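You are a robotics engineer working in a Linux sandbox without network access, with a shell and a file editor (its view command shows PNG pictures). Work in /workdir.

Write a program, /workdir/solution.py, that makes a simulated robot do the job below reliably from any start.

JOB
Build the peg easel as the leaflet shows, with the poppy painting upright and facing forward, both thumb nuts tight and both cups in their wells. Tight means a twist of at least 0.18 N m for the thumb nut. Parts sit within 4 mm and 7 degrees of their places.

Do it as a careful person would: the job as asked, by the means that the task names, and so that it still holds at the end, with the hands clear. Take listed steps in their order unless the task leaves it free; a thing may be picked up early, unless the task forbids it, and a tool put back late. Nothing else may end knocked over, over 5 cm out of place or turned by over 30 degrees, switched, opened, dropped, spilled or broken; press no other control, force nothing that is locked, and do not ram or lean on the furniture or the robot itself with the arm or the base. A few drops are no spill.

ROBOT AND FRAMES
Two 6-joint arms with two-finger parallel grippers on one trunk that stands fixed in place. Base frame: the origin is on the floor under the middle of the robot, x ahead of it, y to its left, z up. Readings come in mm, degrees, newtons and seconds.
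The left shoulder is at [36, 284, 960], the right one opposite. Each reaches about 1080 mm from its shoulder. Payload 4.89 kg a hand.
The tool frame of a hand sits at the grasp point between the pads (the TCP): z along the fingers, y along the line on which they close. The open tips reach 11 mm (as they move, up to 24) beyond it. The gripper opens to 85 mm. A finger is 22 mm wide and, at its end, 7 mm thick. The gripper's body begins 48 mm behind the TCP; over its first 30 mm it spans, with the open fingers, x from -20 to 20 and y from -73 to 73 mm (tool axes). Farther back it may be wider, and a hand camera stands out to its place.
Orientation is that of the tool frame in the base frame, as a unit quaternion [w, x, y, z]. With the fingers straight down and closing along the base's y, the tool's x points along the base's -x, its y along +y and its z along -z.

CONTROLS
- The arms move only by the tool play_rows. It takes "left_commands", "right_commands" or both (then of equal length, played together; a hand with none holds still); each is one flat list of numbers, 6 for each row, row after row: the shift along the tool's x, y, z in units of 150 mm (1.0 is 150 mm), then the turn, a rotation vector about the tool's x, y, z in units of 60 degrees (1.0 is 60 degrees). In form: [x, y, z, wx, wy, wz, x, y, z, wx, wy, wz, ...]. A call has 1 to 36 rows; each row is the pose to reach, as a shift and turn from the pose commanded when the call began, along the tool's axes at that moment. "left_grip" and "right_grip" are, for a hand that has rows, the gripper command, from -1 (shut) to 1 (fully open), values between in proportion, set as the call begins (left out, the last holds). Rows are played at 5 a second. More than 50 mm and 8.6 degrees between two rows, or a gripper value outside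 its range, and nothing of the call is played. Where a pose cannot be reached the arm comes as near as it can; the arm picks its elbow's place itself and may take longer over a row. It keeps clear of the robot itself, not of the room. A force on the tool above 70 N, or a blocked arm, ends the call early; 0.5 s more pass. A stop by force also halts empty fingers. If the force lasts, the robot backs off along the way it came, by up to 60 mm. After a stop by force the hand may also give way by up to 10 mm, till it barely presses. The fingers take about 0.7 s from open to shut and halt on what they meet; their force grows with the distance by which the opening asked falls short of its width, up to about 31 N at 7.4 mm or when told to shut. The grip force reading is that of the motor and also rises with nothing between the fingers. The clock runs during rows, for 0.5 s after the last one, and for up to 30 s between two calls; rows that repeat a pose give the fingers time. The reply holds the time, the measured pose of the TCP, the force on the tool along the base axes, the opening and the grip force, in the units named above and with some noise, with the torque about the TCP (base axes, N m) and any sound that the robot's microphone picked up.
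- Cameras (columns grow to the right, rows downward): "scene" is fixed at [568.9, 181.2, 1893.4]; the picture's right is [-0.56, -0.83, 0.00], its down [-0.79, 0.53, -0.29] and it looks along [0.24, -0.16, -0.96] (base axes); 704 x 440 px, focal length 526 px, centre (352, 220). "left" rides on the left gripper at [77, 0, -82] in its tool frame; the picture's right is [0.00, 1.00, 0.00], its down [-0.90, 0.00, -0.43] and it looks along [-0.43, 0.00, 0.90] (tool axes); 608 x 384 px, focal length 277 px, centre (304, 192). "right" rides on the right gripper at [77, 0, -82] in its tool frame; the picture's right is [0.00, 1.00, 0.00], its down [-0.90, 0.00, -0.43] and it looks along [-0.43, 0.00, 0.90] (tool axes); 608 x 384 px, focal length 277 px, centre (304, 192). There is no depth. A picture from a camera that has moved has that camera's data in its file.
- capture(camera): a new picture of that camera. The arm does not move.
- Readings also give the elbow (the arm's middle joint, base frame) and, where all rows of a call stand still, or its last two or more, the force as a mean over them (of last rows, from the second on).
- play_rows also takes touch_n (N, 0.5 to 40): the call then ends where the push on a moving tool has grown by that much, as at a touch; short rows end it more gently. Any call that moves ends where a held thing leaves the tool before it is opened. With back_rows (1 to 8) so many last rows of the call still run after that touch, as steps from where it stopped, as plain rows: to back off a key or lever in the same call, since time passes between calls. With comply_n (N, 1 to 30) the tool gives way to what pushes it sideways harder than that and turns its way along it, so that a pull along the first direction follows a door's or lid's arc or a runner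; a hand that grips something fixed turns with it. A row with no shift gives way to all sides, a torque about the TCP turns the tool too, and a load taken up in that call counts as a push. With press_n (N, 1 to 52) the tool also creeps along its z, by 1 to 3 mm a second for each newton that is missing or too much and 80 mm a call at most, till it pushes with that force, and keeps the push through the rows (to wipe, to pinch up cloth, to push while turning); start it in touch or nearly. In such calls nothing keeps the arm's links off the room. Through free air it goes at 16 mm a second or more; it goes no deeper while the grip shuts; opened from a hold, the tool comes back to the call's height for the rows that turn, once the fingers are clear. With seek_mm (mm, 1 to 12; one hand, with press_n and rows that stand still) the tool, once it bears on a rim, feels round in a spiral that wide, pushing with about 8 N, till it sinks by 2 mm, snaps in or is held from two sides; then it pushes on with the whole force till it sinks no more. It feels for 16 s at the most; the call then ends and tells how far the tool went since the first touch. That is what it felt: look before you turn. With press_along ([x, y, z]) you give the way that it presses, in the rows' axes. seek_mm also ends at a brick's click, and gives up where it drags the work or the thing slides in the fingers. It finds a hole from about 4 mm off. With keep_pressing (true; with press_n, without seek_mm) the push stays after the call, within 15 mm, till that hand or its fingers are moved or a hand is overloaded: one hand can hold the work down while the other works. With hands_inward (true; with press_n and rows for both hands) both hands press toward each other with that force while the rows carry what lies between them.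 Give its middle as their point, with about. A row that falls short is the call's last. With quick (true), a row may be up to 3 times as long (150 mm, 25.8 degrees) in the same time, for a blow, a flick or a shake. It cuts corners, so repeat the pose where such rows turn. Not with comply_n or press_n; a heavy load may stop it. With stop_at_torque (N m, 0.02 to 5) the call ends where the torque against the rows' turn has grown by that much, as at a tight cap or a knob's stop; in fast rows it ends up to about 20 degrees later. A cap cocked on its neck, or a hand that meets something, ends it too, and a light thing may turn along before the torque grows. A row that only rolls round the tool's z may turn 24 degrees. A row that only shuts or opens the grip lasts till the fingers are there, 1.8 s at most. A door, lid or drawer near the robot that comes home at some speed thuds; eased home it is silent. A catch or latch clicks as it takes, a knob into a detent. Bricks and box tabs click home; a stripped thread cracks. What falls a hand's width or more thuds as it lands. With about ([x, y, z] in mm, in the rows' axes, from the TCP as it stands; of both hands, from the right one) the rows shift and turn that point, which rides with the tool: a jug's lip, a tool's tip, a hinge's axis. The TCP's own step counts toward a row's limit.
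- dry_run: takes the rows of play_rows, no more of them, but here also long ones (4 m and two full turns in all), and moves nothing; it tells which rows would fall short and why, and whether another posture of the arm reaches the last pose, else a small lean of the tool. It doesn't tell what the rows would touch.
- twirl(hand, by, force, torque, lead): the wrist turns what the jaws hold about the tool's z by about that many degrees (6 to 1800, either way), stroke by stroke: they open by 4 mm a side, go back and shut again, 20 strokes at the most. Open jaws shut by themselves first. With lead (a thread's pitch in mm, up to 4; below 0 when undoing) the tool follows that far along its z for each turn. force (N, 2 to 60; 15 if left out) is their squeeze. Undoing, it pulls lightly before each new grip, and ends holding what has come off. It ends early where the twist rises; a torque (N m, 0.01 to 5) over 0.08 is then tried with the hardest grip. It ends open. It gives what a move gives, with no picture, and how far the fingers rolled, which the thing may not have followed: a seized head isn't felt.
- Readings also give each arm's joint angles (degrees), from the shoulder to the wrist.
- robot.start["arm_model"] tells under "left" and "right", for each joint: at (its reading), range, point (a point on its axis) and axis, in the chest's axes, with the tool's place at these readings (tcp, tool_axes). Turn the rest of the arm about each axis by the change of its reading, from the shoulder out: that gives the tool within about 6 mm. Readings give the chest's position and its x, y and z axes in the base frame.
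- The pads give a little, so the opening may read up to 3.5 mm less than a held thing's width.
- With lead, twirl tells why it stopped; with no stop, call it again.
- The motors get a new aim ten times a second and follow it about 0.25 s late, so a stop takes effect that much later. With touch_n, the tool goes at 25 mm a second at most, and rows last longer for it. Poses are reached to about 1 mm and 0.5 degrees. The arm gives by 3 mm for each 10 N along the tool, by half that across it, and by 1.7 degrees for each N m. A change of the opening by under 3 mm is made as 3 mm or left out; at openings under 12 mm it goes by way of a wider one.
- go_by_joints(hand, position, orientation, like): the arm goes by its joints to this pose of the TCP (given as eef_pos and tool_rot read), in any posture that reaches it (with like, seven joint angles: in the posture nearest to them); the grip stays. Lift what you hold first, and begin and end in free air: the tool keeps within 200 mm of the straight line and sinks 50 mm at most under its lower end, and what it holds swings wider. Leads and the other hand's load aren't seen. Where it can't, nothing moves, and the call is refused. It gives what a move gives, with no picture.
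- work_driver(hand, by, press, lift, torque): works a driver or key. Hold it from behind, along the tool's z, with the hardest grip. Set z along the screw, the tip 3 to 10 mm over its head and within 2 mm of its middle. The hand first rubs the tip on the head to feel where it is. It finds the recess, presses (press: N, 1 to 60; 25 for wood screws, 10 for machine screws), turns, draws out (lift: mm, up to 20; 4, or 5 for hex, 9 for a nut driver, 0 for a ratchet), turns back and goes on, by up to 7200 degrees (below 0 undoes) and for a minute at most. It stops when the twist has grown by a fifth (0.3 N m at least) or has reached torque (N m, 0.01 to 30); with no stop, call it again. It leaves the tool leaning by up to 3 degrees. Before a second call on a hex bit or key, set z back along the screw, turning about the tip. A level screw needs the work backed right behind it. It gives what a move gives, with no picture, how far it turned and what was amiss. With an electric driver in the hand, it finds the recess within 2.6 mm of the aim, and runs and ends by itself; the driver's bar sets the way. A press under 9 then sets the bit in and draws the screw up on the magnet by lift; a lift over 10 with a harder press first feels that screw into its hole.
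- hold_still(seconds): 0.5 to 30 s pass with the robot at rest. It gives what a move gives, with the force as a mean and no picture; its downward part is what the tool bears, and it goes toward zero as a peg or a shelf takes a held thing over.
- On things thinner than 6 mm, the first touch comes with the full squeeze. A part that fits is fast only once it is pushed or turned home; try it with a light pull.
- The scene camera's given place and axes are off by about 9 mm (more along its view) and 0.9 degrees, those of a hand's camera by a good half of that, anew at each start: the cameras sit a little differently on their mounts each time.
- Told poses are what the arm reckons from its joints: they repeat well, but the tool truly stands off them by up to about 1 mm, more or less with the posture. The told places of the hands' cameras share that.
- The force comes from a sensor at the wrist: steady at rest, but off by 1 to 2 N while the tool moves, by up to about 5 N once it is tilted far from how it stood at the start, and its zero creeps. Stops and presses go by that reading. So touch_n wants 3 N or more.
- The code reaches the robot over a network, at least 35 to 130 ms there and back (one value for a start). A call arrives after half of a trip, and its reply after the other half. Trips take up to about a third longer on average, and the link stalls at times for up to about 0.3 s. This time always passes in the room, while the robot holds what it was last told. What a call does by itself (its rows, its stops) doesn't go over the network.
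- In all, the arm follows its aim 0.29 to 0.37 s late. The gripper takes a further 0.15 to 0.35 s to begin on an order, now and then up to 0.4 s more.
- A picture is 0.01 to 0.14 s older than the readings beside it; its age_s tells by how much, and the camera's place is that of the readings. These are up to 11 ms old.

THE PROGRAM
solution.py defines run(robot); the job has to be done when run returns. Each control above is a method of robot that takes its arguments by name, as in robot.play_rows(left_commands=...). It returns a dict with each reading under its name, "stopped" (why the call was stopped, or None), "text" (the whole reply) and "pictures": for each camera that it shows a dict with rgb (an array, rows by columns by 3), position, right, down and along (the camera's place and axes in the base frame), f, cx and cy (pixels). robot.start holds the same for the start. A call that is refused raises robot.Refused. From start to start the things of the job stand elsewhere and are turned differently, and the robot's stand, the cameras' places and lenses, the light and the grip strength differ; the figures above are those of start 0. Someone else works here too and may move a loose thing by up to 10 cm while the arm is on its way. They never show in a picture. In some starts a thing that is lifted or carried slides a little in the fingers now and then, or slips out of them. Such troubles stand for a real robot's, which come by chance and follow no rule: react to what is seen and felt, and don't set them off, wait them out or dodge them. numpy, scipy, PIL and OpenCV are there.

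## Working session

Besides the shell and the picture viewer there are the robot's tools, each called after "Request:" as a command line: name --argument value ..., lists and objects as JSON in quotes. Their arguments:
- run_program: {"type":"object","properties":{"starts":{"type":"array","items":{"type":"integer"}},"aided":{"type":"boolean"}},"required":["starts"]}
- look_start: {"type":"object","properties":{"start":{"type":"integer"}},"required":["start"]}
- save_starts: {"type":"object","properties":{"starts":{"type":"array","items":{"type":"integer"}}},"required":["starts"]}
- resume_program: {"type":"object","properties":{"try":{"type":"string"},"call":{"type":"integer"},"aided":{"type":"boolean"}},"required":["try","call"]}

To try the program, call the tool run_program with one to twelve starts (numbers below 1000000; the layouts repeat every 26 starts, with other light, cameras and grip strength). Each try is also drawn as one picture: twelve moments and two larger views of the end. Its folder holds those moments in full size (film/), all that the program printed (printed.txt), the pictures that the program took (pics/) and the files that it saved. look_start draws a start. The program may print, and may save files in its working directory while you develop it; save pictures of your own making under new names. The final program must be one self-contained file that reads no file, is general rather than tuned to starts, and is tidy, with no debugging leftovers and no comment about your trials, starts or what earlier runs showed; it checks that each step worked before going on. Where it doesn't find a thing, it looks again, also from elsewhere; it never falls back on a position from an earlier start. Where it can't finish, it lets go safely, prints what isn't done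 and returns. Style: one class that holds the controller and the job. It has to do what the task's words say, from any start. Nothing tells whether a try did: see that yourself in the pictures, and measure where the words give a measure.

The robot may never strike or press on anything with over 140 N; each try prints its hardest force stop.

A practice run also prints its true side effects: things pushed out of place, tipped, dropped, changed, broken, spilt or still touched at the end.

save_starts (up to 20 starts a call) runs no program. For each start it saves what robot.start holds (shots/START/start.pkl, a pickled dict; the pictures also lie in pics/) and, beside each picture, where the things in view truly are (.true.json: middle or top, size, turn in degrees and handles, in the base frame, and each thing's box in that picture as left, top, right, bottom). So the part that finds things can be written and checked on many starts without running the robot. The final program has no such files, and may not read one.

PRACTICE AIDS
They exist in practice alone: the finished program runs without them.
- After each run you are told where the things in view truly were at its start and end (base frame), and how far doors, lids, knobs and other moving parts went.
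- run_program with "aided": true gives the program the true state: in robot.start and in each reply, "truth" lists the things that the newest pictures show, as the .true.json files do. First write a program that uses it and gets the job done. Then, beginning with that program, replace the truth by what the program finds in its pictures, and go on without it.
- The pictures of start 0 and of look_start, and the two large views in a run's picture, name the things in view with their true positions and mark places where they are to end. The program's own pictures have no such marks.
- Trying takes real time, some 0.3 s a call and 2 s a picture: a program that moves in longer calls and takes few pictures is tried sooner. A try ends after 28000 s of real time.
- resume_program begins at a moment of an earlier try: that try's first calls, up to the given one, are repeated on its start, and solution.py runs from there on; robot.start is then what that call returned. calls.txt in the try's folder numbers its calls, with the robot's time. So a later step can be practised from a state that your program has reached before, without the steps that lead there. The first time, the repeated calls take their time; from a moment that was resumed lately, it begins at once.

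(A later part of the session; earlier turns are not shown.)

```bash
cd /workdir; cat src/10_head.py
```

```text
"""Builds the peg easel of the leaflet with two arms, their hand cameras and their force sensors.

Lengths are in mm, angles in degrees, poses are 4 x 4 matrices. The base is first set with its front
to the robot, for the uprights and the pegs, and then turned round, so that its top leans into reach.
Parts are found by fitting the edges of their models to the pictures.
"""
from functools import lru_cache
from itertools import islice, product
from types import SimpleNamespace as Record

import cv2
import numpy as np
from scipy.sparse.csgraph import dijkstra
from scipy.spatial.transform import Rotation

EYE = np.eye(4)
UP = np.array([0.0, 0.0, 1.0])
SIDES = {"left": 1, "right": -1}
OTHER = {"left": "right", "right": "left"}


# ---------------------------------------------------------------- poses

def shift(x=0.0, y=0.0, z=0.0):
    pose = np.eye(4)
    pose[:3, 3] = x, y, z
    return pose


def spin(vector):
    pose = np.eye(4)
    pose[:3, :3] = Rotation.from_rotvec(np.radians(vector)).as_matrix()
    return pose


def turn(axis, degrees):
    return spin(np.eye(3)["xyz".index(axis)] * degrees)


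def twist(vector):
    return shift(*vector[:3]) @ spin(vector[3:])


def untwist(pose):
    return np.r_[pose[:3, 3], np.degrees(Rotation.from_matrix(pose[:3, :3]).as_rotvec())]


def inverse(pose):
    return np.linalg.inv(pose)


def carry(pose, points):
    return np.asarray(points, float) @ pose[:3, :3].T + pose[:3, 3]


def length(vectors):
    return np.linalg.norm(vectors, axis=-1)


def unit(vectors):
    vectors = np.asarray(vectors, float)
    return vectors / np.maximum(length(vectors), 1e-9)[..., None]


def frame(origin, z, y):
    """The pose at origin with this z axis, and its y axis as near to y as can be."""
    pose = np.eye(4)
    z = unit(z)
    x = unit(np.cross(y, z))
    pose[:3] = np.c_[x, np.cross(z, x), z, origin]
    return pose


def angle(a, b):
    return np.degrees(np.arccos(np.clip(unit(a) @ unit(b), -1, 1)))


def apart(a, b):
    """Distance and angle between two poses."""
    step = untwist(inverse(a) @ b)
    return length(step[:3]), length(step[3:])


DOWN = turn("y", 180)


# ---------------------------------------------------------------- solids

def box(low, high, place=EYE):
    low, high = np.array(low, float), np.array(high, float)
    return place @ shift(*(low + high) / 2), (high - low) / 2


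def rod(bottom, top, radius, place=EYE):
    return place @ shift(z=(bottom + top) / 2), np.array([radius, radius, (top - bottom) / 2])


def dots(points):
    """Points as balls: rows of centre and radius."""
    return np.c_[points, np.zeros(len(points))]


def ring(radius, count):
    """Points, tangents and outward normals of a circle about z."""
    a = (np.arange(count) + 0.5) * 2 * np.pi / count
    out = np.c_[np.cos(a), np.sin(a), 0 * a]
    return out * radius, np.cross(UP, out), out


def round_hole(place, diameter):
    points, tangents, out = ring(diameter / 2, 12 if diameter < 20 else 28)
    return carry(place, points), tangents @ place[:3, :3].T, -out @ place[:3, :3].T, place[:3, 2]


def square_hole(place, width, depth):
    points, tangents = [], []
    for quarter, (half, off) in enumerate([(width / 2, depth / 2), (depth / 2, width / 2)] * 2):
        side = place @ turn("z", 90 * quarter)
        points.append(carry(side, [[t * half, -off, 0] for t in (-0.7, -0.25, 0.25, 0.7)]))
        tangents.append(np.tile(side[:3, 0], (4, 1)))
    points, tangents = np.vstack(points), np.vstack(tangents)
    return points, tangents, np.cross(place[:3, 2], tangents), place[:3, 2]


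def box_edges(place, half):
    """Rows of point, tangent, both face normals and both face widths along the edges of a box."""
    rows = []
    for k in range(3):
        i, j = (k + 1) % 3, (k + 2) % 3
        count = int(np.clip(half[k] / 2, 3, 44))
        for a, b in ((-1, -1), (-1, 1), (1, -1), (1, 1)):
            for t in (np.arange(count) + 0.5) / count * 2 - 1:
                point = np.zeros(3)
                point[[k, i, j]] = t * (half[k] - 1), a * half[i], b * half[j]
                rows.append(np.r_[carry(place, point), place[:3, k], a * place[:3, i], b * place[:3, j],
                                  2 * half[j], 2 * half[i]])
    return np.array(rows)


def rod_edges(place, half, eye):
    """The same rows for the rims of a rod and for its sides as seen from eye."""
    radius, height = half[0], half[2]
    points, tangents, out = ring(radius, 24 if radius > 5 else 8)
    sizes = np.tile([2 * height, 2 * radius], (len(out), 1))
    rows = [np.c_[points + s * height * UP, tangents, out, 0 * out + s * UP, sizes] for s in (-1, 1)]
    eye = carry(inverse(place), eye)
    if length(eye[:2]) > radius * 1.05:
        for s in (-1, 1):
            a = np.arctan2(eye[1], eye[0]) + s * np.arccos(radius / length(eye[:2]))
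            side = np.array([np.cos(a), np.sin(a), 0])
            to_eye = unit(eye * [1, 1, 0] - radius * side)
            rows += [np.r_[radius * side + z * UP, UP, side + to_eye, side - to_eye, 99, 99][None]
                     for z in np.linspace(1.5 - height, height - 1.5, int(0.8 * height)) if height > 2.5]
    rows = np.vstack(rows)
    rows[:, :12] = (rows[:, :12].reshape(-1, 4, 3) @ place[:3, :3].T).reshape(-1, 12)
    rows[:, :3] += place[:3, 3]
    return rows


def crossing(points, eye, place, half, is_rod=False):
    """At which shares of their way to eye the points enter a solid and leave it."""
    back = inverse(place)
    start = carry(back, points)
    way = carry(back, eye) - start
    way[np.abs(way) < 1e-9] = 1e-9
    a, b = (-half - start) / way, (half - start) / way
    enter, leave = np.minimum(a, b).max(1), np.maximum(a, b).min(1)
    if is_rod:
        square = (way[:, :2] ** 2).sum(1)
        middle = -(start[:, :2] * way[:, :2]).sum(1) / square
        chord = np.sqrt(np.maximum(middle ** 2 - ((start[:, :2] ** 2).sum(1) - half[0] ** 2) / square, 0))
        enter, leave = np.maximum(enter, middle - chord), np.minimum(leave, middle + chord)
    return np.maximum(enter, 0), np.minimum(leave, 1)


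def hidden(points, eye, place, half, is_rod=False):
    """Which points the solid hides from eye."""
    return np.less(*crossing(points, eye, place, half - 0.25, is_rod))


def gleaming(points, eye, up):
    """Which points are hidden by a cup where it looks grey: in its mouth and where it mirrors what is above."""
    enter, leave = crossing(points, eye, *CUP.solids[0])
    surface, sight = points + leave[:, None] * (eye - points), unit(points - eye)
    normals = np.where(np.abs(surface[:, 2:] - 15) > 14.9, UP, unit(surface * [1, 1, 0]))
    mirrored = sight - 2 * (sight * normals).sum(1)[:, None] * normals
    return (enter < leave) & ((surface[:, 2] > 29.9) | ((mirrored * up).sum(1) > 0))


def distances(points, place, half, is_rod=False):
    """Distances from a solid's surface, negative inside."""
    local = np.abs((points - place[:3, 3]) @ place[:3, :3])
    over = np.stack([length(local[..., :2]) - half[0], local[..., 2] - half[2]], -1) if is_rod else local - half
    return length(np.maximum(over, 0)) + np.minimum(over.max(-1), 0)


def resting(attitude, cloud, middle):
    """The pose in this attitude that has middle over the origin and the lowest point of cloud at height 0."""
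    return shift(*-carry(attitude, middle)[:2], -carry(attitude, cloud)[:, 2].min()) @ attitude


def shape(name, boxes=(), rods=(), holes=(), rests=(EYE,), lays=(), twins=(EYE,), colour="wood", enough=0.68):
    """A model: its solids, the edges that a picture shows, how it may be found lying (best first), how else
    it can be laid and its equivalent poses."""
    edges, cloud = [np.zeros((0, 14))], []
    for k, (place, half) in enumerate(boxes):
        rows = box_edges(place, half)
        for other in list(boxes[:k]) + list(boxes[k + 1:]):
            rows = rows[distances(rows[:, :3], *other) > 0.3]
        edges.append(rows)
        cloud += [rows[::3, :3], carry(place, half * (np.indices((2, 2, 2)).reshape(3, -1).T * 2 - 1))]
    for place, half in rods:
        cloud += [carry(place, ring(half[0], 12)[0] + z * half[2] * UP) for z in (-1, 0, 1)]
    cloud = np.vstack(cloud)
    middle = (cloud.min(0) + cloud.max(0)) / 2
    rests, lays = ([resting(attitude, cloud, middle) for attitude in group] for group in (rests, [rests[0], *lays]))
    return Record(name=name, boxes=boxes, rods=rods, holes=holes, edges=np.vstack(edges), cloud=cloud, middle=middle,
                  radius=length(cloud - middle).max(), rests=rests, lays=lays, twins=twins, colour=colour,
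                  round=not boxes, solids=[(*s, False) for s in boxes] + [(*s, True) for s in rods], grasps=[],
                  enough=enough)


def outline(model, eye, focal):
    """Points, tangents, outward directions and kinds (0 crease, 1 silhouette, 2 hole) of the visible edges."""
    rows = np.vstack([model.edges] + [rod_edges(place, half, eye) for place, half in model.rods])
    is_open = model is CUP and unit(eye - 30 * UP)[2] > 0.3
    rows = rows[rows[:, 2] < 23] if is_open else rows
    sight = eye - rows[:, :3]
    facing = np.c_[(sight * rows[:, 6:9]).sum(1), (sight * rows[:, 9:12]).sum(1)]
    pixels = focal * facing * rows[:, 12:] / (sight ** 2).sum(1)[:, None]
    seen = (facing > 0).any(1) & ~((facing > 0).all(1) & (pixels.min(1) < 2.5))
    rows, facing = rows[seen], facing[seen]
    parts = [(rows[:, :3], rows[:, 3:6], rows[:, 6:9] + rows[:, 9:12], 1 - (facing > 0).all(1))]
    for points, tangents, out, normal in model.holes:
        if unit(eye - points[0]) @ normal > 0.3:
            parts.append((points, tangents, out, np.full(len(points), 2)))
    points, tangents, out, kinds = (np.concatenate(p) for p in zip(*parts))
    seen = ~np.any([hidden(points, eye, *solid) for solid in model.solids], axis=0)
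    if model is CUP:
        points[kinds < 2, :2] *= 0.962 + 0.0028 * points[kinds < 2, 2:]
    if is_open:
        floor, along, outward = ring(15.45, 28)
        inside = length((floor + (eye - floor) * 29 / (eye[2] - 1))[:, :2]) < 14.5
        seen = np.r_[seen & ((kinds == 2) | (inside.sum() < 9)), inside]
        parts = (points, tangents, out, kinds), (floor + UP, along, outward, np.zeros(len(floor), int))
        points, tangents, out, kinds = (np.concatenate(p) for p in zip(*parts))
    return points[seen], tangents[seen], out[seen], kinds[seen]


# ---------------------------------------------------------------- the hand

LENS = frame([76.6, 0, -81.6], [-0.4302, 0, 0.9027], [-0.9027, 0, -0.4302])
SIGHT = frame([0, 0, 12], [0, 0, 12] - LENS[:3, 3], [0, 1, 0])
COMPLIANCE = np.array([0.15, 0.15, 0.3])


def tip(gap):
    """How far the fingertips reach beyond the TCP at this opening."""
    return np.sqrt(57.15 ** 2 - (gap / 2 - 6) ** 2) - 33.15


@lru_cache(maxsize=None)
def hand_balls(gap):
    """Rows of centre and radius of balls that fill the hand, in the tool frame."""
    y, z = gap / 2, tip(gap)
    knuckle = -68 - 20 * (gap / 85) ** 2
    finger = [(x, y + 3.5, z - d, 3.5) for x in (-7.5, 0, 7.5) for d in (3.5, 11, 19, 27, 34)]
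    finger += [(x, y + t, z, 0) for x in (-11, 11) for t in (0, 7)]
    finger += [(x, y + 7.5, z - d, 6) for x in (-5, 5) for d in (13, 23, 33)]
    finger += [(x, y + 10, z - 48, 11) for x in (-9, 9)] + [(x, y / 2 + 11, z / 2 - 65, 11) for x in (-9, 9)]
    finger += [(0, y + 23, z - 52, 13), (0, y / 2 + 40, (z - 52 + knuckle) / 2, 14), (0, 56, knuckle, 14),
               (0, 13, -68, 21), (0, 22, -88, 22), (84, 7, -98, 19)]
    finger = np.array(finger, float)
    body = [(0, 0, -d, 42) for d in (122, 148, 175, 205)] + [(0, 0, -242, 50), (0, 0, -265, 48),
                                                             (-44, 0, -102, 25), (55, 0, -115, 10)]
    return np.vstack([finger, finger * [1, -1, 1, 1], body])


def span(gap):
    """Points in the space between the fingers, in the tool frame."""
    return np.array([(0, y * gap, tip(gap) - d) for y in (-0.3, -0.1, 0.1, 0.3) for d in (6, 22, 38)])


# Shares of the shoulder, the elbow and the wrist's three corners in a ball's centre, and its radius.
ARM_BALLS = np.array([(1 - t, t, -1, 1, 0, 70) for t in (0.3, 0.5, 0.7, 0.85, 1)]
                     + [(0, 1 - t, t, 0, 0, 62 - 16 * t) for t in np.linspace(0, 1, 10)]
                     + [(0, 0, 1 - t, t, 0, 50) for t in (-0.2, 0.3, 0.65, 1)]
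                     + [(0, 0, 0, 1 - t, t, 48) for t in (-0.25, 0.5)])


def finger_mask(gap, lens, picture):
    """Where a hand's picture shows its own fingers."""
    y, z = gap / 2, tip(gap)
    pieces = [[(11.5, y - 0.3, z + 0.5), (11.5, y + 8, z + 0.5), (11.5, y - 0.3, z - 38), (11.5, y + 8, z - 38)],
              [(11, y + 2, z - 6), (11, y + 14, z - 6), (11, y + 2, z - 45), (11, y + 16, z - 45)],
              [(20, y + 1, z - 38), (20, y + 18, z - 38), (20, 2, -70), (20, 22, -70)],
              [(15, y + 8, z - 38), (15, y + 33, z - 43), (15, 70, -72), (15, y + 8, z - 60)]]
    mask = np.zeros(picture.rgb.shape[:2], np.uint8)
    for piece in pieces:
        corners = np.vstack([piece, np.array(piece) * [-1, 1, 1]])
        for side in (1, -1):
            pixels = project(picture, lens, corners * [1, side, 1])[0]
            cv2.fillConvexPoly(mask, cv2.convexHull(np.int32(np.round(pixels))), 1)
    return mask


def pinch(point, tilt, width, place=EYE, cost=0.0):
    """Both grasps whose fingertips end at point, closing along y and leaning by tilt from -z, in the axes of place."""
    tool = place @ shift(*point) @ turn("y", 180 + tilt) @ shift(z=-tip(width))
    return [Record(pose=tool @ turn("z", roll), width=width, cost=cost) for roll in (0, 180)]


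def pinches(place, width, depth, spots, tilts):
    """Grasps on a bar along place's x whose top is at place; spots and tilts map values to their costs."""
    grasps = []
    for spot, spot_cost in spots.items():
        for tilt, tilt_cost in tilts.items():
            sin = np.sin(np.radians(tilt))
            point = [spot - min(depth, 20) / 2 * sin, 0, 11 * abs(sin) - depth]
            grasps += pinch(point, tilt, width, place, spot_cost + tilt_cost)
    return grasps


def leaning(*tilts, each=0.03):
    return {sign * tilt: each * tilt for tilt in tilts for sign in (1, -1)}


# ---------------------------------------------------------------- the kit

LEAN = 12.0
MAST = shift(0, 14.6, 55) @ turn("x", -LEAN)
SOCKET_DEPTH = 36.0
PEG_HEAD = 17.4
BOARD_THICKNESS = 6.0
THREAD_LENGTH, THREAD_PITCH = 7.0, 1.0
NUT_TORQUE = 0.27
NUT_OPENING, LEDGE_OPENING = 34, 68
STROKE = 167.0
EASY_REACH = 800.0
STEEP, LEVEL = (45, 60, 72), (65, 80, 90)
ALL_ROUND = [turn("z", a) for a in range(0, 360, 15)]
ON_END = [turn("y", 90), turn("y", -90)]

BASE = shape(
    "base",
    [box((-110, -19, -44.5), (110, 19, 0), MAST), box((-110, -102.5, 16), (110, -54.5, 30))]
    + [box((x - 10.6, -102, 0), (x + 10.6, 102, 16)) for x in (-89.8, 89.8)],
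    holes=[square_hole(MAST @ shift(x), 20.7, 16.6) for x in (-60, 60)]
    + [round_hole(shift(x, -78.5, 30), 34.6) for x in (-45, 45)])
UPRIGHT = shape(
    "upright", [box((-10, -8, 0), (10, 8, 240))], [rod(240, 270, 2.5)],
    [round_hole(turn("x", 90 * s) @ shift(0, 56 * s, 8), 7) for s in (1, -1)],
    rests=[turn("x", -90), turn("y", 90)], lays=[turn("y", 90)], twins=[EYE, turn("z", 180)])
LEDGE = shape(
    "ledge", [box((-110, -27, 0), (110, 27, 20)), box((-110, -27, 20), (110, -17.5, 29))],
    holes=[square_hole(shift(x, 11, z) @ turn("x", a), 20.7, 16.6) for x in (-60, 60) for z, a in ((20, 0), (0, 180))],
    rests=[EYE, turn("x", 169), turn("x", 90), turn("x", -90)], lays=ON_END)
HOLDER = shape(
    "holder", [box((-80, -27, 9), (80, 27, 23)), box((-80, -27, 0), (80, -19.5, 9)), box((-80, 20, 0), (80, 27, 9))],
    holes=[square_hole(shift(x, 11, z) @ turn("x", a), 20.7, 16.6) for x in (-60, 60) for z, a in ((23, 0), (9, 180))],
    rests=[turn("x", a) for a in (0, 180, 90, -90)], lays=ON_END)
RAIL = shape(
    "rail", [box((-80, -12, 0), (80, 12, 16))],
    holes=[round_hole(shift(x, 0, z) @ turn("x", a), 8.6) for x in (-60, 60) for z, a in ((16, 0), (0, 180))],
    rests=[EYE, turn("x", 90)], lays=ON_END, twins=[EYE, turn("z", 180)])
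PAINTING = shape("painting", [box((-90, -8, 0), (90, 8, 130))], colour="canvas", enough=0.35)
PEG = shape("peg", rods=[rod(0, PEG_HEAD, 7.7), rod(-23.5, 0, 2.7), rod(-26, -23.5, 1.7)],
            rests=[turn("y", 90), EYE, turn("y", 180)], twins=ALL_ROUND, colour="red", enough=0.5)
NUT = shape("nut", rods=[rod(5, 14, 12.7), rod(0, 5, 7.7)],
            holes=[round_hole(shift(z=14), 6), round_hole(turn("x", 180), 7.8)],
            rests=[EYE, turn("y", 40), turn("y", 90), turn("y", 180)], lays=[turn("y", 90)], twins=ALL_ROUND,
            colour="brass", enough=0.48)
CUP = shape("cup", rods=[rod(0, 30, 16.6)], holes=[round_hole(shift(z=30), 34.1)],
            rests=[EYE, turn("y", 20), turn("y", 90)], lays=[turn("y", 90)], twins=ALL_ROUND, colour="metal",
            enough=0.55)
BLOCK = shape("peg block", [box((-40.5, -13, 0), (40.5, 13, 30))],
              holes=[round_hole(shift(x, 0, 30), 7) for x in (-27, 27)], enough=0.6)
RACK = shape("rack", [box((-60, y - 6, 0), (60, y + 6, 20)) for y in (-15, 15)])
BOARD = shape("parts board", [box((-150, -130, 0), (150, 130, BOARD_THICKNESS)),
                              box((140, -130, BOARD_THICKNESS), (150, 130, 18))], colour="board", enough=0.58)
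STOCK = [(BASE, 1), (BOARD, 2), (LEDGE, 1), (HOLDER, 1), (PAINTING, 1), (UPRIGHT, 2), (RAIL, 1), (BLOCK, 1),
         (CUP, 2), (NUT, 2), (PEG, 2)]

BASE.grasps = (pinches(MAST, 38, 30, {0: 0}, leaning(0, 15, 30))
               + pinches(shift(0, -78.5, 30), 48, 20, {0: 1}, leaning(0, 15, 30, 45)))
UPRIGHT.grasps = pinches(frame([0, -8, 0], [0, -1, 0], [-1, 0, 0]), 20, 13.5,
                         {65: 0, 80: 0.3, 100: 0.8, 120: 1.5}, leaning(0, 8, 18, 30, each=0.02))
UPRIGHT.grasps += pinches(frame([10, 0, 0], [1, 0, 0], [0, -1, 0]), 16, 16, {80: 2, 110: 2.5}, leaning(0, 20, 40, each=0.02))
for end in (1, -1):
    LEDGE.grasps += pinches(shift(z=20), 54, 17.5, {95 * end: 0}, {end * t: 0.01 * t for t in (20, 30, 40)})
LEDGE.grasps += pinches(shift(z=20), 54, 17.5, {0: 0}, leaning(0, 20))
HOLDER.grasps = pinches(shift(z=23), 54, 20, {0: 0, -15: 0.5, 15: 0.5}, leaning(0, 10, 20, 30))
RAIL.grasps = pinches(shift(z=16), 24, 13.5, {0: 0, -20: 0.5, 20: 0.5}, leaning(0, 15, 30))
for bar, (y, z, roll, width, depth) in (
        [(LEDGE, s) for s in ((0, 20, 0, 54, 17), (0, 0, 180, 54, 16), (-27, 14.5, 90, 29, 20), (27, 10, -90, 20, 20))]
        + [(HOLDER, s) for s in ((0, 23, 0, 54, 20), (0, 0, 180, 54, 20), (-27, 11.5, 90, 23, 20), (27, 11.5, -90, 23, 20))]
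        + [(RAIL, s) for s in ((0, 16, 0, 24, 13.5), (-12, 8, 90, 16, 20))]):
    for end in (1, -1):
        bar.grasps += pinches(shift(0, y, z) @ turn("x", roll), width, depth, {end * (bar.cloud[:, 0].max() - 25): 4},
                              {end * 45: 0})
PAINTING.grasps = pinches(shift(z=130), 16, 17, {0: 0, -15: 0.5, 15: 0.5}, leaning(0, 10, 20, 30))
for tilt in (0, 20, 40, 55, 65, 80):
    PEG.grasps += pinch([min(11 * np.cos(np.radians(tilt)) - 6, 0.5) * (tilt > 45) - 2 * (25 < tilt < 45), 0, 3.5],
                        tilt, 16, cost=0.015 * tilt)
for off, depth in product((0, -5, 5), (6, 4)):
    PEG.grasps += pinch([off, -4, -depth], 0, 44, turn("x", 90), cost=5 - depth / 2)
for (spot, width), tilt in product(((9, 16), (3, 16), (-3, 16), (-13, 5.4)), (70, 90, 110)):
    PEG.grasps += pinch([11 * abs(np.cos(np.radians(tilt))) - 5.5, 0, spot], tilt, width, cost=3 - spot / 15)
PEG.grasps += pinch([-3, 0, 8], 130, 16, cost=3)
NUT.grasps = pinch([0, 0, 3], 0, 26) + pinch([-8, 0, 9], 90, 26, cost=2) + pinch([0, 0, 11.5], 180, 26, cost=2)
for tilt, point in ((25, [-3, 0, 7.2]), (45, [-3, 0, 10.3]), (55, [-3, 0, 11.5]), (135, [-3, 0, 4])):
    NUT.grasps += pinch(point, tilt, 26, cost=1)
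NUT_GRASP = pinch([0, 0, 5], 0, 26)[0].pose
for tilt in (0, 10, 20, 35, 50):
    sin = np.sin(np.radians(tilt))
    CUP.grasps += pinch([-8 * sin, 0, 14 + 8 * sin], tilt, 34, cost=0.03 * tilt)
for tilt, point in ((40, [-5, 0, 12]), (90, [-7, 0, 15]), (130, [-6, 0, 13]), (140, [-5, 0, 14]), (180, [0, 0, 16])):
    CUP.grasps += pinch(point, tilt, 34, cost=2)


# ---------------------------------------------------------------- pictures

def project(picture, lens, points):
    """Pixels and depths of points, seen from the pose lens."""
    local = (np.asarray(points, float) - lens[:3, 3]) @ lens[:3, :3]
    return picture.centre + picture.f * local[..., :2] / np.maximum(local[..., 2:], 1), local[..., 2]


def sample(image, pixels):
    pixels = np.float32(pixels)
    return cv2.remap(image, pixels[..., 0], pixels[..., 1], cv2.INTER_CUBIC, borderMode=cv2.BORDER_REPLICATE)
```

```bash
cd /workdir; cat src/20_arm.py
```

```text
def blobs(image, radius):
    """By how much each cell outshines all pairs of opposite cells this far away: lines and edges get nothing."""
    padded, (rows, columns) = np.pad(image, radius, mode="edge"), image.shape
    around = np.array([padded[i:i + rows, j:j + columns] for i, j, _ in np.int32(ring(radius, 24)[0] + radius + 0.5)])
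    return image - np.minimum(around[:12], around[12:]).max(0)


class Setback(Exception):
    """A step did not work out."""


class EaselBuilder:
    def __init__(self, robot):
        self.robot = robot
        self.reading = dict(robot.start)
        self.random = np.random.default_rng(0)
        self.links = {side: self.measure_links(side) for side in SIDES}
        self.aim = {side: self.tool(side) for side in SIDES}
        self.mount = {side: np.eye(4) for side in SIDES}
        self.held = {side: None for side in SIDES}
        self.things, self.lost = [], []
        self.base = self.site = self.yaw = None
        self.doubt = 0
        self.tasks = self.leaflet()
        self.table = Record(height=740.0, near=None, far=None)

    # ------------------------------------------------------------ kinematics

    def measure_links(self, side):
        model = self.robot.start["arm_model"][side]
        point, across = np.array(model["point"], float), np.array(model["axis"][1], float)
        flat = point - np.outer(point @ across, across)
        down = np.array(model["tool_axes"][2], float)
        wrist = point[5] + unit(model["axis"][5]) * (unit(model["axis"][5]) @ (point[6] - point[5]))
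        return Record(root=point[0] + self.robot.start["chest position"], upper=length(flat[3] - flat[1]),
                      fore=length(flat[4] - flat[3]), offset=(wrist - point[0]) @ across,
                      wrist=length(wrist - point[5]), hand=(model["tcp"] - wrist) @ down,
                      limits=np.delete(np.array(model["range"], float), 2, axis=0))

    def solve_joints(self, side, poses):
        """Joint angles for tool poses, and how many mm of reach are to spare (negative: out of reach)."""
        arm, sign = self.links[side], SIDES[side]
        poses = np.asarray(poses)
        x, z = poses[..., :3, 0], poses[..., :3, 2]
        wrist = poses[..., :3, 3] - arm.hand * z - arm.root
        heading = np.arctan2(wrist[..., 1], wrist[..., 0])
        heading = heading - np.arcsin(np.clip(arm.offset / length(wrist[..., :2]), -1, 1))
        ahead = np.stack([np.cos(heading), np.sin(heading), 0 * heading], -1)
        across = np.cross(UP, ahead)
        link = unit(np.cross(z, across))
        end = wrist - arm.wrist * link
        out, up = (end * ahead).sum(-1), end[..., 2]
        span = np.hypot(out, up)
        elbow = np.arccos(np.clip((span ** 2 - arm.upper ** 2 - arm.fore ** 2) / (2 * arm.upper * arm.fore), -1, 1))
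        shoulder = np.arctan2(out, up) - np.arctan2(arm.fore * np.sin(elbow), arm.upper + arm.fore * np.cos(elbow))
        pitch = shoulder + elbow + np.pi / 2 - np.arctan2((link * ahead).sum(-1), link[..., 2])
        swing = np.arccos(np.clip(-sign * (z * across).sum(-1), -1, 1))
        roll = -sign * np.arctan2((np.cross(x, link) * z).sum(-1), -(link * x).sum(-1))
        joints = np.degrees(np.stack([-sign * heading, shoulder, elbow, pitch, swing, roll], -1))
        joints[..., 3] = (joints[..., 3] + 75) % 360 - 75
        allowed = ((joints > arm.limits[:, 0] + 2.5) & (joints < arm.limits[:, 1] - 2.5)).all(-1)
        allowed &= (joints[..., 2] < 145) & (joints[..., 3] > 25) & (joints[..., 4] > 24) & (joints[..., 4] < 140)
        return joints, np.where(allowed, arm.upper + arm.fore - span - 3, -99.0)

    def skeleton(self, side, joints):
        """The tool's poses at these joint angles, and the ends of the arm's links."""
        arm, sign = self.links[side], SIDES[side]
        heading, shoulder, elbow, pitch, swing, roll = np.radians(joints).T[..., None]
        ahead = np.cos(heading) * [1, 0, 0] - sign * np.sin(heading) * [0, 1, 0]
        across = np.cos(heading) * [0, 1, 0] + sign * np.sin(heading) * [1, 0, 0]
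        upper, fore, link, normal = (np.sin(a) * ahead + np.cos(a) * UP for a in (
            shoulder, shoulder + elbow, shoulder + elbow - pitch + np.pi / 2, shoulder + elbow - pitch + np.pi))
        bend = arm.root + arm.upper * upper
        end = bend + arm.fore * fore
        knuckle = end + arm.offset * across
        z = np.sin(swing) * normal - sign * np.cos(swing) * across
        out = np.cos(swing) * normal + sign * np.sin(swing) * across
        x, y = -np.cos(roll) * link - np.sin(roll) * out, sign * (np.cos(roll) * out - np.sin(roll) * link)
        poses = np.tile(EYE, z.shape[:-1] + (1, 1))
        poses[..., :3, :] = np.stack([x, y, z, knuckle + arm.wrist * link + arm.hand * z], -1)
        return poses, np.stack([arm.root + 0 * bend, bend, end, knuckle, knuckle + arm.wrist * link], -2)

    def arm_balls(self, side, pose):
        """Balls that fill the arm behind the hand."""
        ends = self.skeleton(side, self.solve_joints(side, pose)[0])[1]
        return np.c_[ARM_BALLS[:, :5] @ ends, ARM_BALLS[:, 5]]

    # ------------------------------------------------------------ readings and calls

    def tool(self, side):
        pose = shift(*self.reading[side + "_eef_pos"])
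        pose[:3, :3] = Rotation.from_quat(np.roll(self.reading[side + "_tool_rot"], -1)).as_matrix()
        return pose

    def gap(self, side):
        return float(np.clip(self.reading[side + "_finger_gap"], 0, 85))

    def force(self, side):
        return np.array(self.reading[side + "_force"], float)

    def call(self, control, **arguments):
        try:
            reply = getattr(self.robot, control)(**arguments)
        except self.robot.Refused as refusal:
            raise Setback(f"{control} was refused: {refusal}") from None
        self.reading.update(reply)
        for side, thing in self.held.items():
            if thing:
                thing.pose = self.tool(side) @ thing.grip
        return reply

    def play(self, side, poses, gap=None, **options):
        """Plays tool poses as rows, in as many calls as it takes; tells why it stopped, if it did."""
        poses = list(poses)
        if gap is not None:
            options[side + "_grip"] = float(np.clip(gap / 42.5 - 1, -1, 1))
        while poses:
            rows = np.array([untwist(inverse(self.aim[side]) @ pose) for pose in poses[:36]])
            too_far = np.flatnonzero(length(rows[:, 3:]) > 100)
            rows = rows[:too_far[0]] if len(too_far) else rows
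            commands = (rows / [150, 150, 150, 60, 60, 60]).ravel().tolist()
            reply = self.call("play_rows", **{side + "_commands": commands}, **options)
            self.aim[side], poses = poses[len(rows) - 1], poses[len(rows):]
            short = "out of reach" in reply["text"] and max(apart(self.tool(side), self.aim[side])) > 2
            stopped = "the arm leant on something" if "leant on" in reply["text"] else reply["stopped"]
            if stopped or short or "press_n" in options or "comply_n" in options:
                self.aim[side] = self.tool(side)
            if stopped:
                return stopped
            if short:
                raise Setback(f"the {side} hand fell short of its goal")
        return None

    def line(self, side, goal, step=25.0, **options):
        """Moves the tool straight to goal, by step mm a row."""
        self.make_way(side, [goal])
        start = self.aim[side]
        way = untwist(inverse(start) @ goal)
        count = int(np.ceil(max(length(way[:3]) / step, length(way[3:]) / min(step / 3, 6), 0.5)))
        return self.play(side, [start @ twist(way * (k + 1) / count) for k in range(count)], **options)

    def ease(self, side, free):
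        """Takes the push off a tool that has given way under it; free is the force that it read without a push."""
        tool = self.tool(side)
        push = (self.force(side) - free) @ tool[:3, :3]
        self.aim[side] = tool
        if length(push) > 4:
            self.aim[side] = tool @ shift(*-push * COMPLIANCE)
            self.play(side, [tool] * 2)
            self.aim[side] = self.tool(side)

    def set_gap(self, side, gap):
        if gap == 0 or abs(gap - self.gap(side)) > 3:
            self.play(side, [self.aim[side]] * 2, gap)

    # ------------------------------------------------------------ clearance and free moves

    def body(self, side, pose, gap, load=None):
        """Balls that fill an arm with its tool at pose, and points of its load (a model and its grip)."""
        hand = hand_balls(round(gap))
        balls = [np.c_[carry(pose, hand[:, :3]), hand[:, 3]], self.arm_balls(side, pose)]
        if load:
            balls.append(dots(carry(pose @ load[1], load[0])))
        return np.vstack(balls)

    def load(self, side):
        thing = self.held[side]
        return thing and (carry(inverse(thing.pose), self.cloud(thing)), thing.grip)

    def family(self, thing):
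        """A thing with all that is mounted on it."""
        return [thing] + [t for t in self.things if t.seat is not None and thing.model is BASE]

    def cloud(self, thing):
        return np.vstack([carry(self.where(t), t.model.cloud) for t in self.family(thing)])

    def where(self, thing):
        return thing.pose if thing.seat is None else self.base.pose @ thing.seat

    def room(self, balls, without=(), ground=1):
        """The least distance of balls from the things, the leaflet and (times ground) the table and its boards."""
        centres, radii = balls[:, :3], balls[:, 3]
        height = centres[:, 2] - self.table.height
        before = np.maximum(self.table.near - centres[:, 0], 0) if self.table.near else 0
        least = ground * (np.where(before > 0, np.hypot(np.maximum(height, 0), before), height) - radii).min()
        if self.table.far:
            behind = (self.table.far + 0.55 * height - centres[:, 0]) * 0.87 - radii
            least = min(least, np.maximum(behind, height - 290 - radii).min())
        return self.room_among(balls, without, least, ground)

    def room_among(self, balls, without, least=50.0, ground=1):
        """The least distance of balls from the things, if it is under least."""
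        centres, radii = balls[:, :3], balls[:, 3]
        for thing in self.things:
            if any(thing is t for t in without):
                continue
            pose = self.where(thing)
            near = length(centres - carry(pose, thing.model.middle)) - radii - thing.model.radius < least
            if near.any():
                for place, half, is_rod in thing.model.solids:
                    gap = (distances(centres[near], pose @ place, half, is_rod) - radii[near]).min()
                    least = min(least, gap * (ground if thing.model is BOARD else 1))
        return least

    def other_arm(self, side, pose=None):
        """Balls for the other arm and its load, where it is or with its tool at pose."""
        other = OTHER[side]
        balls = self.body(other, self.aim[other] if pose is None else pose, self.gap(other), self.load(other))
        return balls[(balls[:, 3] > 10) | (np.arange(len(balls)) % 4 == 0)]

    def between(self, balls, other):
        """The least distance between the balls of two arms, less the berth that the robot gives to its big links."""
        some = balls[(balls[:, 3] > 10) | (np.arange(len(balls)) % 4 == 0)]
        mine, its = (radii + np.clip(2 * (radii - 42), 0, 30) for radii in (some[:, 3], other[:, 3]))
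        return (length(some[:, None, :3] - other[:, :3]) - mine[:, None] - its).min()

    def free_room(self, side, pose, other, gap=None):
        """The clearance from everything else of an arm and what it holds, or the space between its empty fingers."""
        gap = self.gap(side) if gap is None else gap
        balls = self.body(side, pose, gap, self.load(side) or (span(gap), EYE))
        return min(self.between(balls, other) - 15, self.room(balls, self.family(self.held[side]) if self.held[side] else ()))

    def arm_room(self, side, poses):
        """How far an arm stays from the other one with its tool at these poses."""
        other = self.other_arm(side)
        return min(self.between(self.body(side, pose, self.gap(side), self.load(side)), other) for pose in poses)

    def make_way(self, side, poses):
        """Sends the other arm aside if this one would come too near to it at one of these poses."""
        if self.arm_room(side, poses) < 10 and not self.park(OTHER[side]) and self.arm_room(side, poses) < 0:
            raise Setback("the arms block each other")

    def joint_leg(self, side, a, b, step):
        """Tool poses from joints a to joints b, easing in and out."""
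        rough = self.skeleton(side, np.linspace(a, b, 9))[0]
        shifts = length(np.diff(rough[:, :3, 3], axis=0))
        turns = np.degrees(np.arccos(np.clip(((rough[1:, :3, :3] * rough[:-1, :3, :3]).sum((1, 2)) - 1) / 2, -1, 1)))
        count = int(np.ceil(8 * max(shifts.max() / step, turns.max() / min(step / 5, 7), 1 / 8)))
        speeds = np.r_[0.35, 0.7, np.ones(count - 1), 0.7, 0.35]
        return self.skeleton(side, a + np.outer(np.cumsum(speeds) / speeds.sum(), b - a))[0]

    def corners(self, side, start, goal):
        """Poses by way of which the tool might get round what stands between start and goal."""
        a, b = self.solve_joints(side, [start, goal])[0]
        poses = [shift(z=h) @ pose @ shift(x, 0, -z) for pose in (start, goal)
                 for x, z, h in ((0, 45, 0), (0, 100, 0), (0, 90, 80), (50, 70, 0))]
        middles = list(self.skeleton(side, np.linspace(a, b, 5)[1:-1])[0])
        rests = [self.rest_pose(side) @ turn("z", roll) for roll in (0, 90, -90)]
        for pose in [start, goal] + middles + rests:
            inward = unit((self.links[side].root - pose[:3, 3]) * [1, 1, 0])
            moves = (50, 0), (120, 0), (200, 0), (280, 0), (110, 70), (200, 70), (290, 70), (260, 160), (40, 150)
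            poses += [shift(*h * UP + d * inward) @ pose for h, d in moves]
        return poses

    def route(self, side, goal, margin=6):
        """Joint angles of the corners of a clear way to goal, or None. A load stays low and over the table if it can."""
        start, other, thing = self.aim[side], self.other_arm(side), self.held[side]
        ends = [self.free_room(side, pose, other) for pose in (start, goal)]
        if self.solve_joints(side, goal)[1] < 0 or ends[1] < 0:
            return None

        def is_clear(pose):
            gone = length(pose[:3, 3] - [start[:3, 3], goal[:3, 3]])
            wanted = min(margin, *(0.8 * np.minimum(ends, 15) - 1 + margin / 130 * gone + 0.2 * np.minimum(ends, 0)))
            return self.free_room(side, pose, other) >= wanted

        def is_open(a, b):
            poses = self.joint_leg(side, a, b, 22)
            return all(is_clear(poses[k]) for k in sorted(range(len(poses)), key=lambda k: -((k + 1) & -(k + 1))))

        joints = self.solve_joints(side, [start, goal])[0]
        if is_open(*joints):
            return joints
        poses = self.corners(side, start, goal)
        poses = [start, goal] + [p for p, spare in zip(poses, self.solve_joints(side, poses)[1]) if spare > 0 and is_clear(p)]
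        joints = self.solve_joints(side, poses)[0]
        costs = length((joints[:, None] - joints) * [1, 1, 0.6, 0.4, 0.4, 0.3]) + 4
        if thing:
            x, _, z = np.array([carry(pose @ thing.grip, thing.model.middle) for pose in poses]).T
            costs += np.clip(self.table.near + 50 - x, 0, 60) + 0.03 * (z - self.table.height)
        tried = set()
        while len(tried) < 300:
            before = dijkstra(costs, indices=0, return_predecessors=True)[1]
            if before[1] < 0:
                return None
            way = [1]
            while way[0]:
                way.insert(0, before[way[0]])
            for leg in [leg for leg in zip(way, way[1:]) if leg not in tried]:
                tried.add(leg)
                if not is_open(*joints[list(leg)]):
                    costs[leg] = np.inf
                    break
            else:
                return joints[way]
        return None

    def travel(self, side, goal, gap=None):
        """Takes the tool to goal by a clear way, sending the other arm aside if need be."""
        if gap is not None and gap < self.gap(side):
            self.set_gap(side, gap)
            if self.gap(side) > gap + 5:
                self.draw_back(side, 85)
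                raise Setback("something stands between the fingers")
        for margin, aside in ((20, False), (20, not self.held[OTHER[side]]), (6, False), (6, True)):
            if aside:
                self.park_other(side)
            way = self.route(side, goal, margin)
            if way is not None:
                break
        else:
            raise Setback(f"no clear way for the {side} hand")
        self.follow(side, way)
        if gap is not None:
            self.set_gap(side, gap)

    def follow(self, side, way):
        """Moves an arm through the corners of a route."""
        for a, b in zip(way, way[1:]):
            stopped = self.play(side, self.joint_leg(side, a, b, 28 if self.held[side] else 42))
            if stopped:
                raise Setback(f"the {side} arm was stopped: {stopped}")
            miss = apart(self.tool(side), self.aim[side])[0]
            if miss > 2:
                meant, self.aim[side] = self.aim[side], self.tool(side)
                if miss > 15 or self.line(side, meant, step=8):
                    raise Setback(f"the {side} hand fell short of its goal")

    def rest_pose(self, side):
        return shift(500, 470 * SIDES[side], self.table.height + 300) @ DOWN

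    def park(self, side):
        """Takes an arm aside; tells whether it is there."""
        goal = self.rest_pose(side)
        if apart(self.aim[side], goal)[0] < 12:
            return True
        for margin in (20, 6):
            way = self.route(side, goal, margin)
            if way is not None:
                self.follow(side, way)
                return True
        return False

    def park_other(self, side):
        """Takes the other arm aside, and this one first if it is in the way."""
        if not self.park(OTHER[side]) and not (self.park(side) and self.park(OTHER[side])):
            raise Setback("the arms block each other")
```

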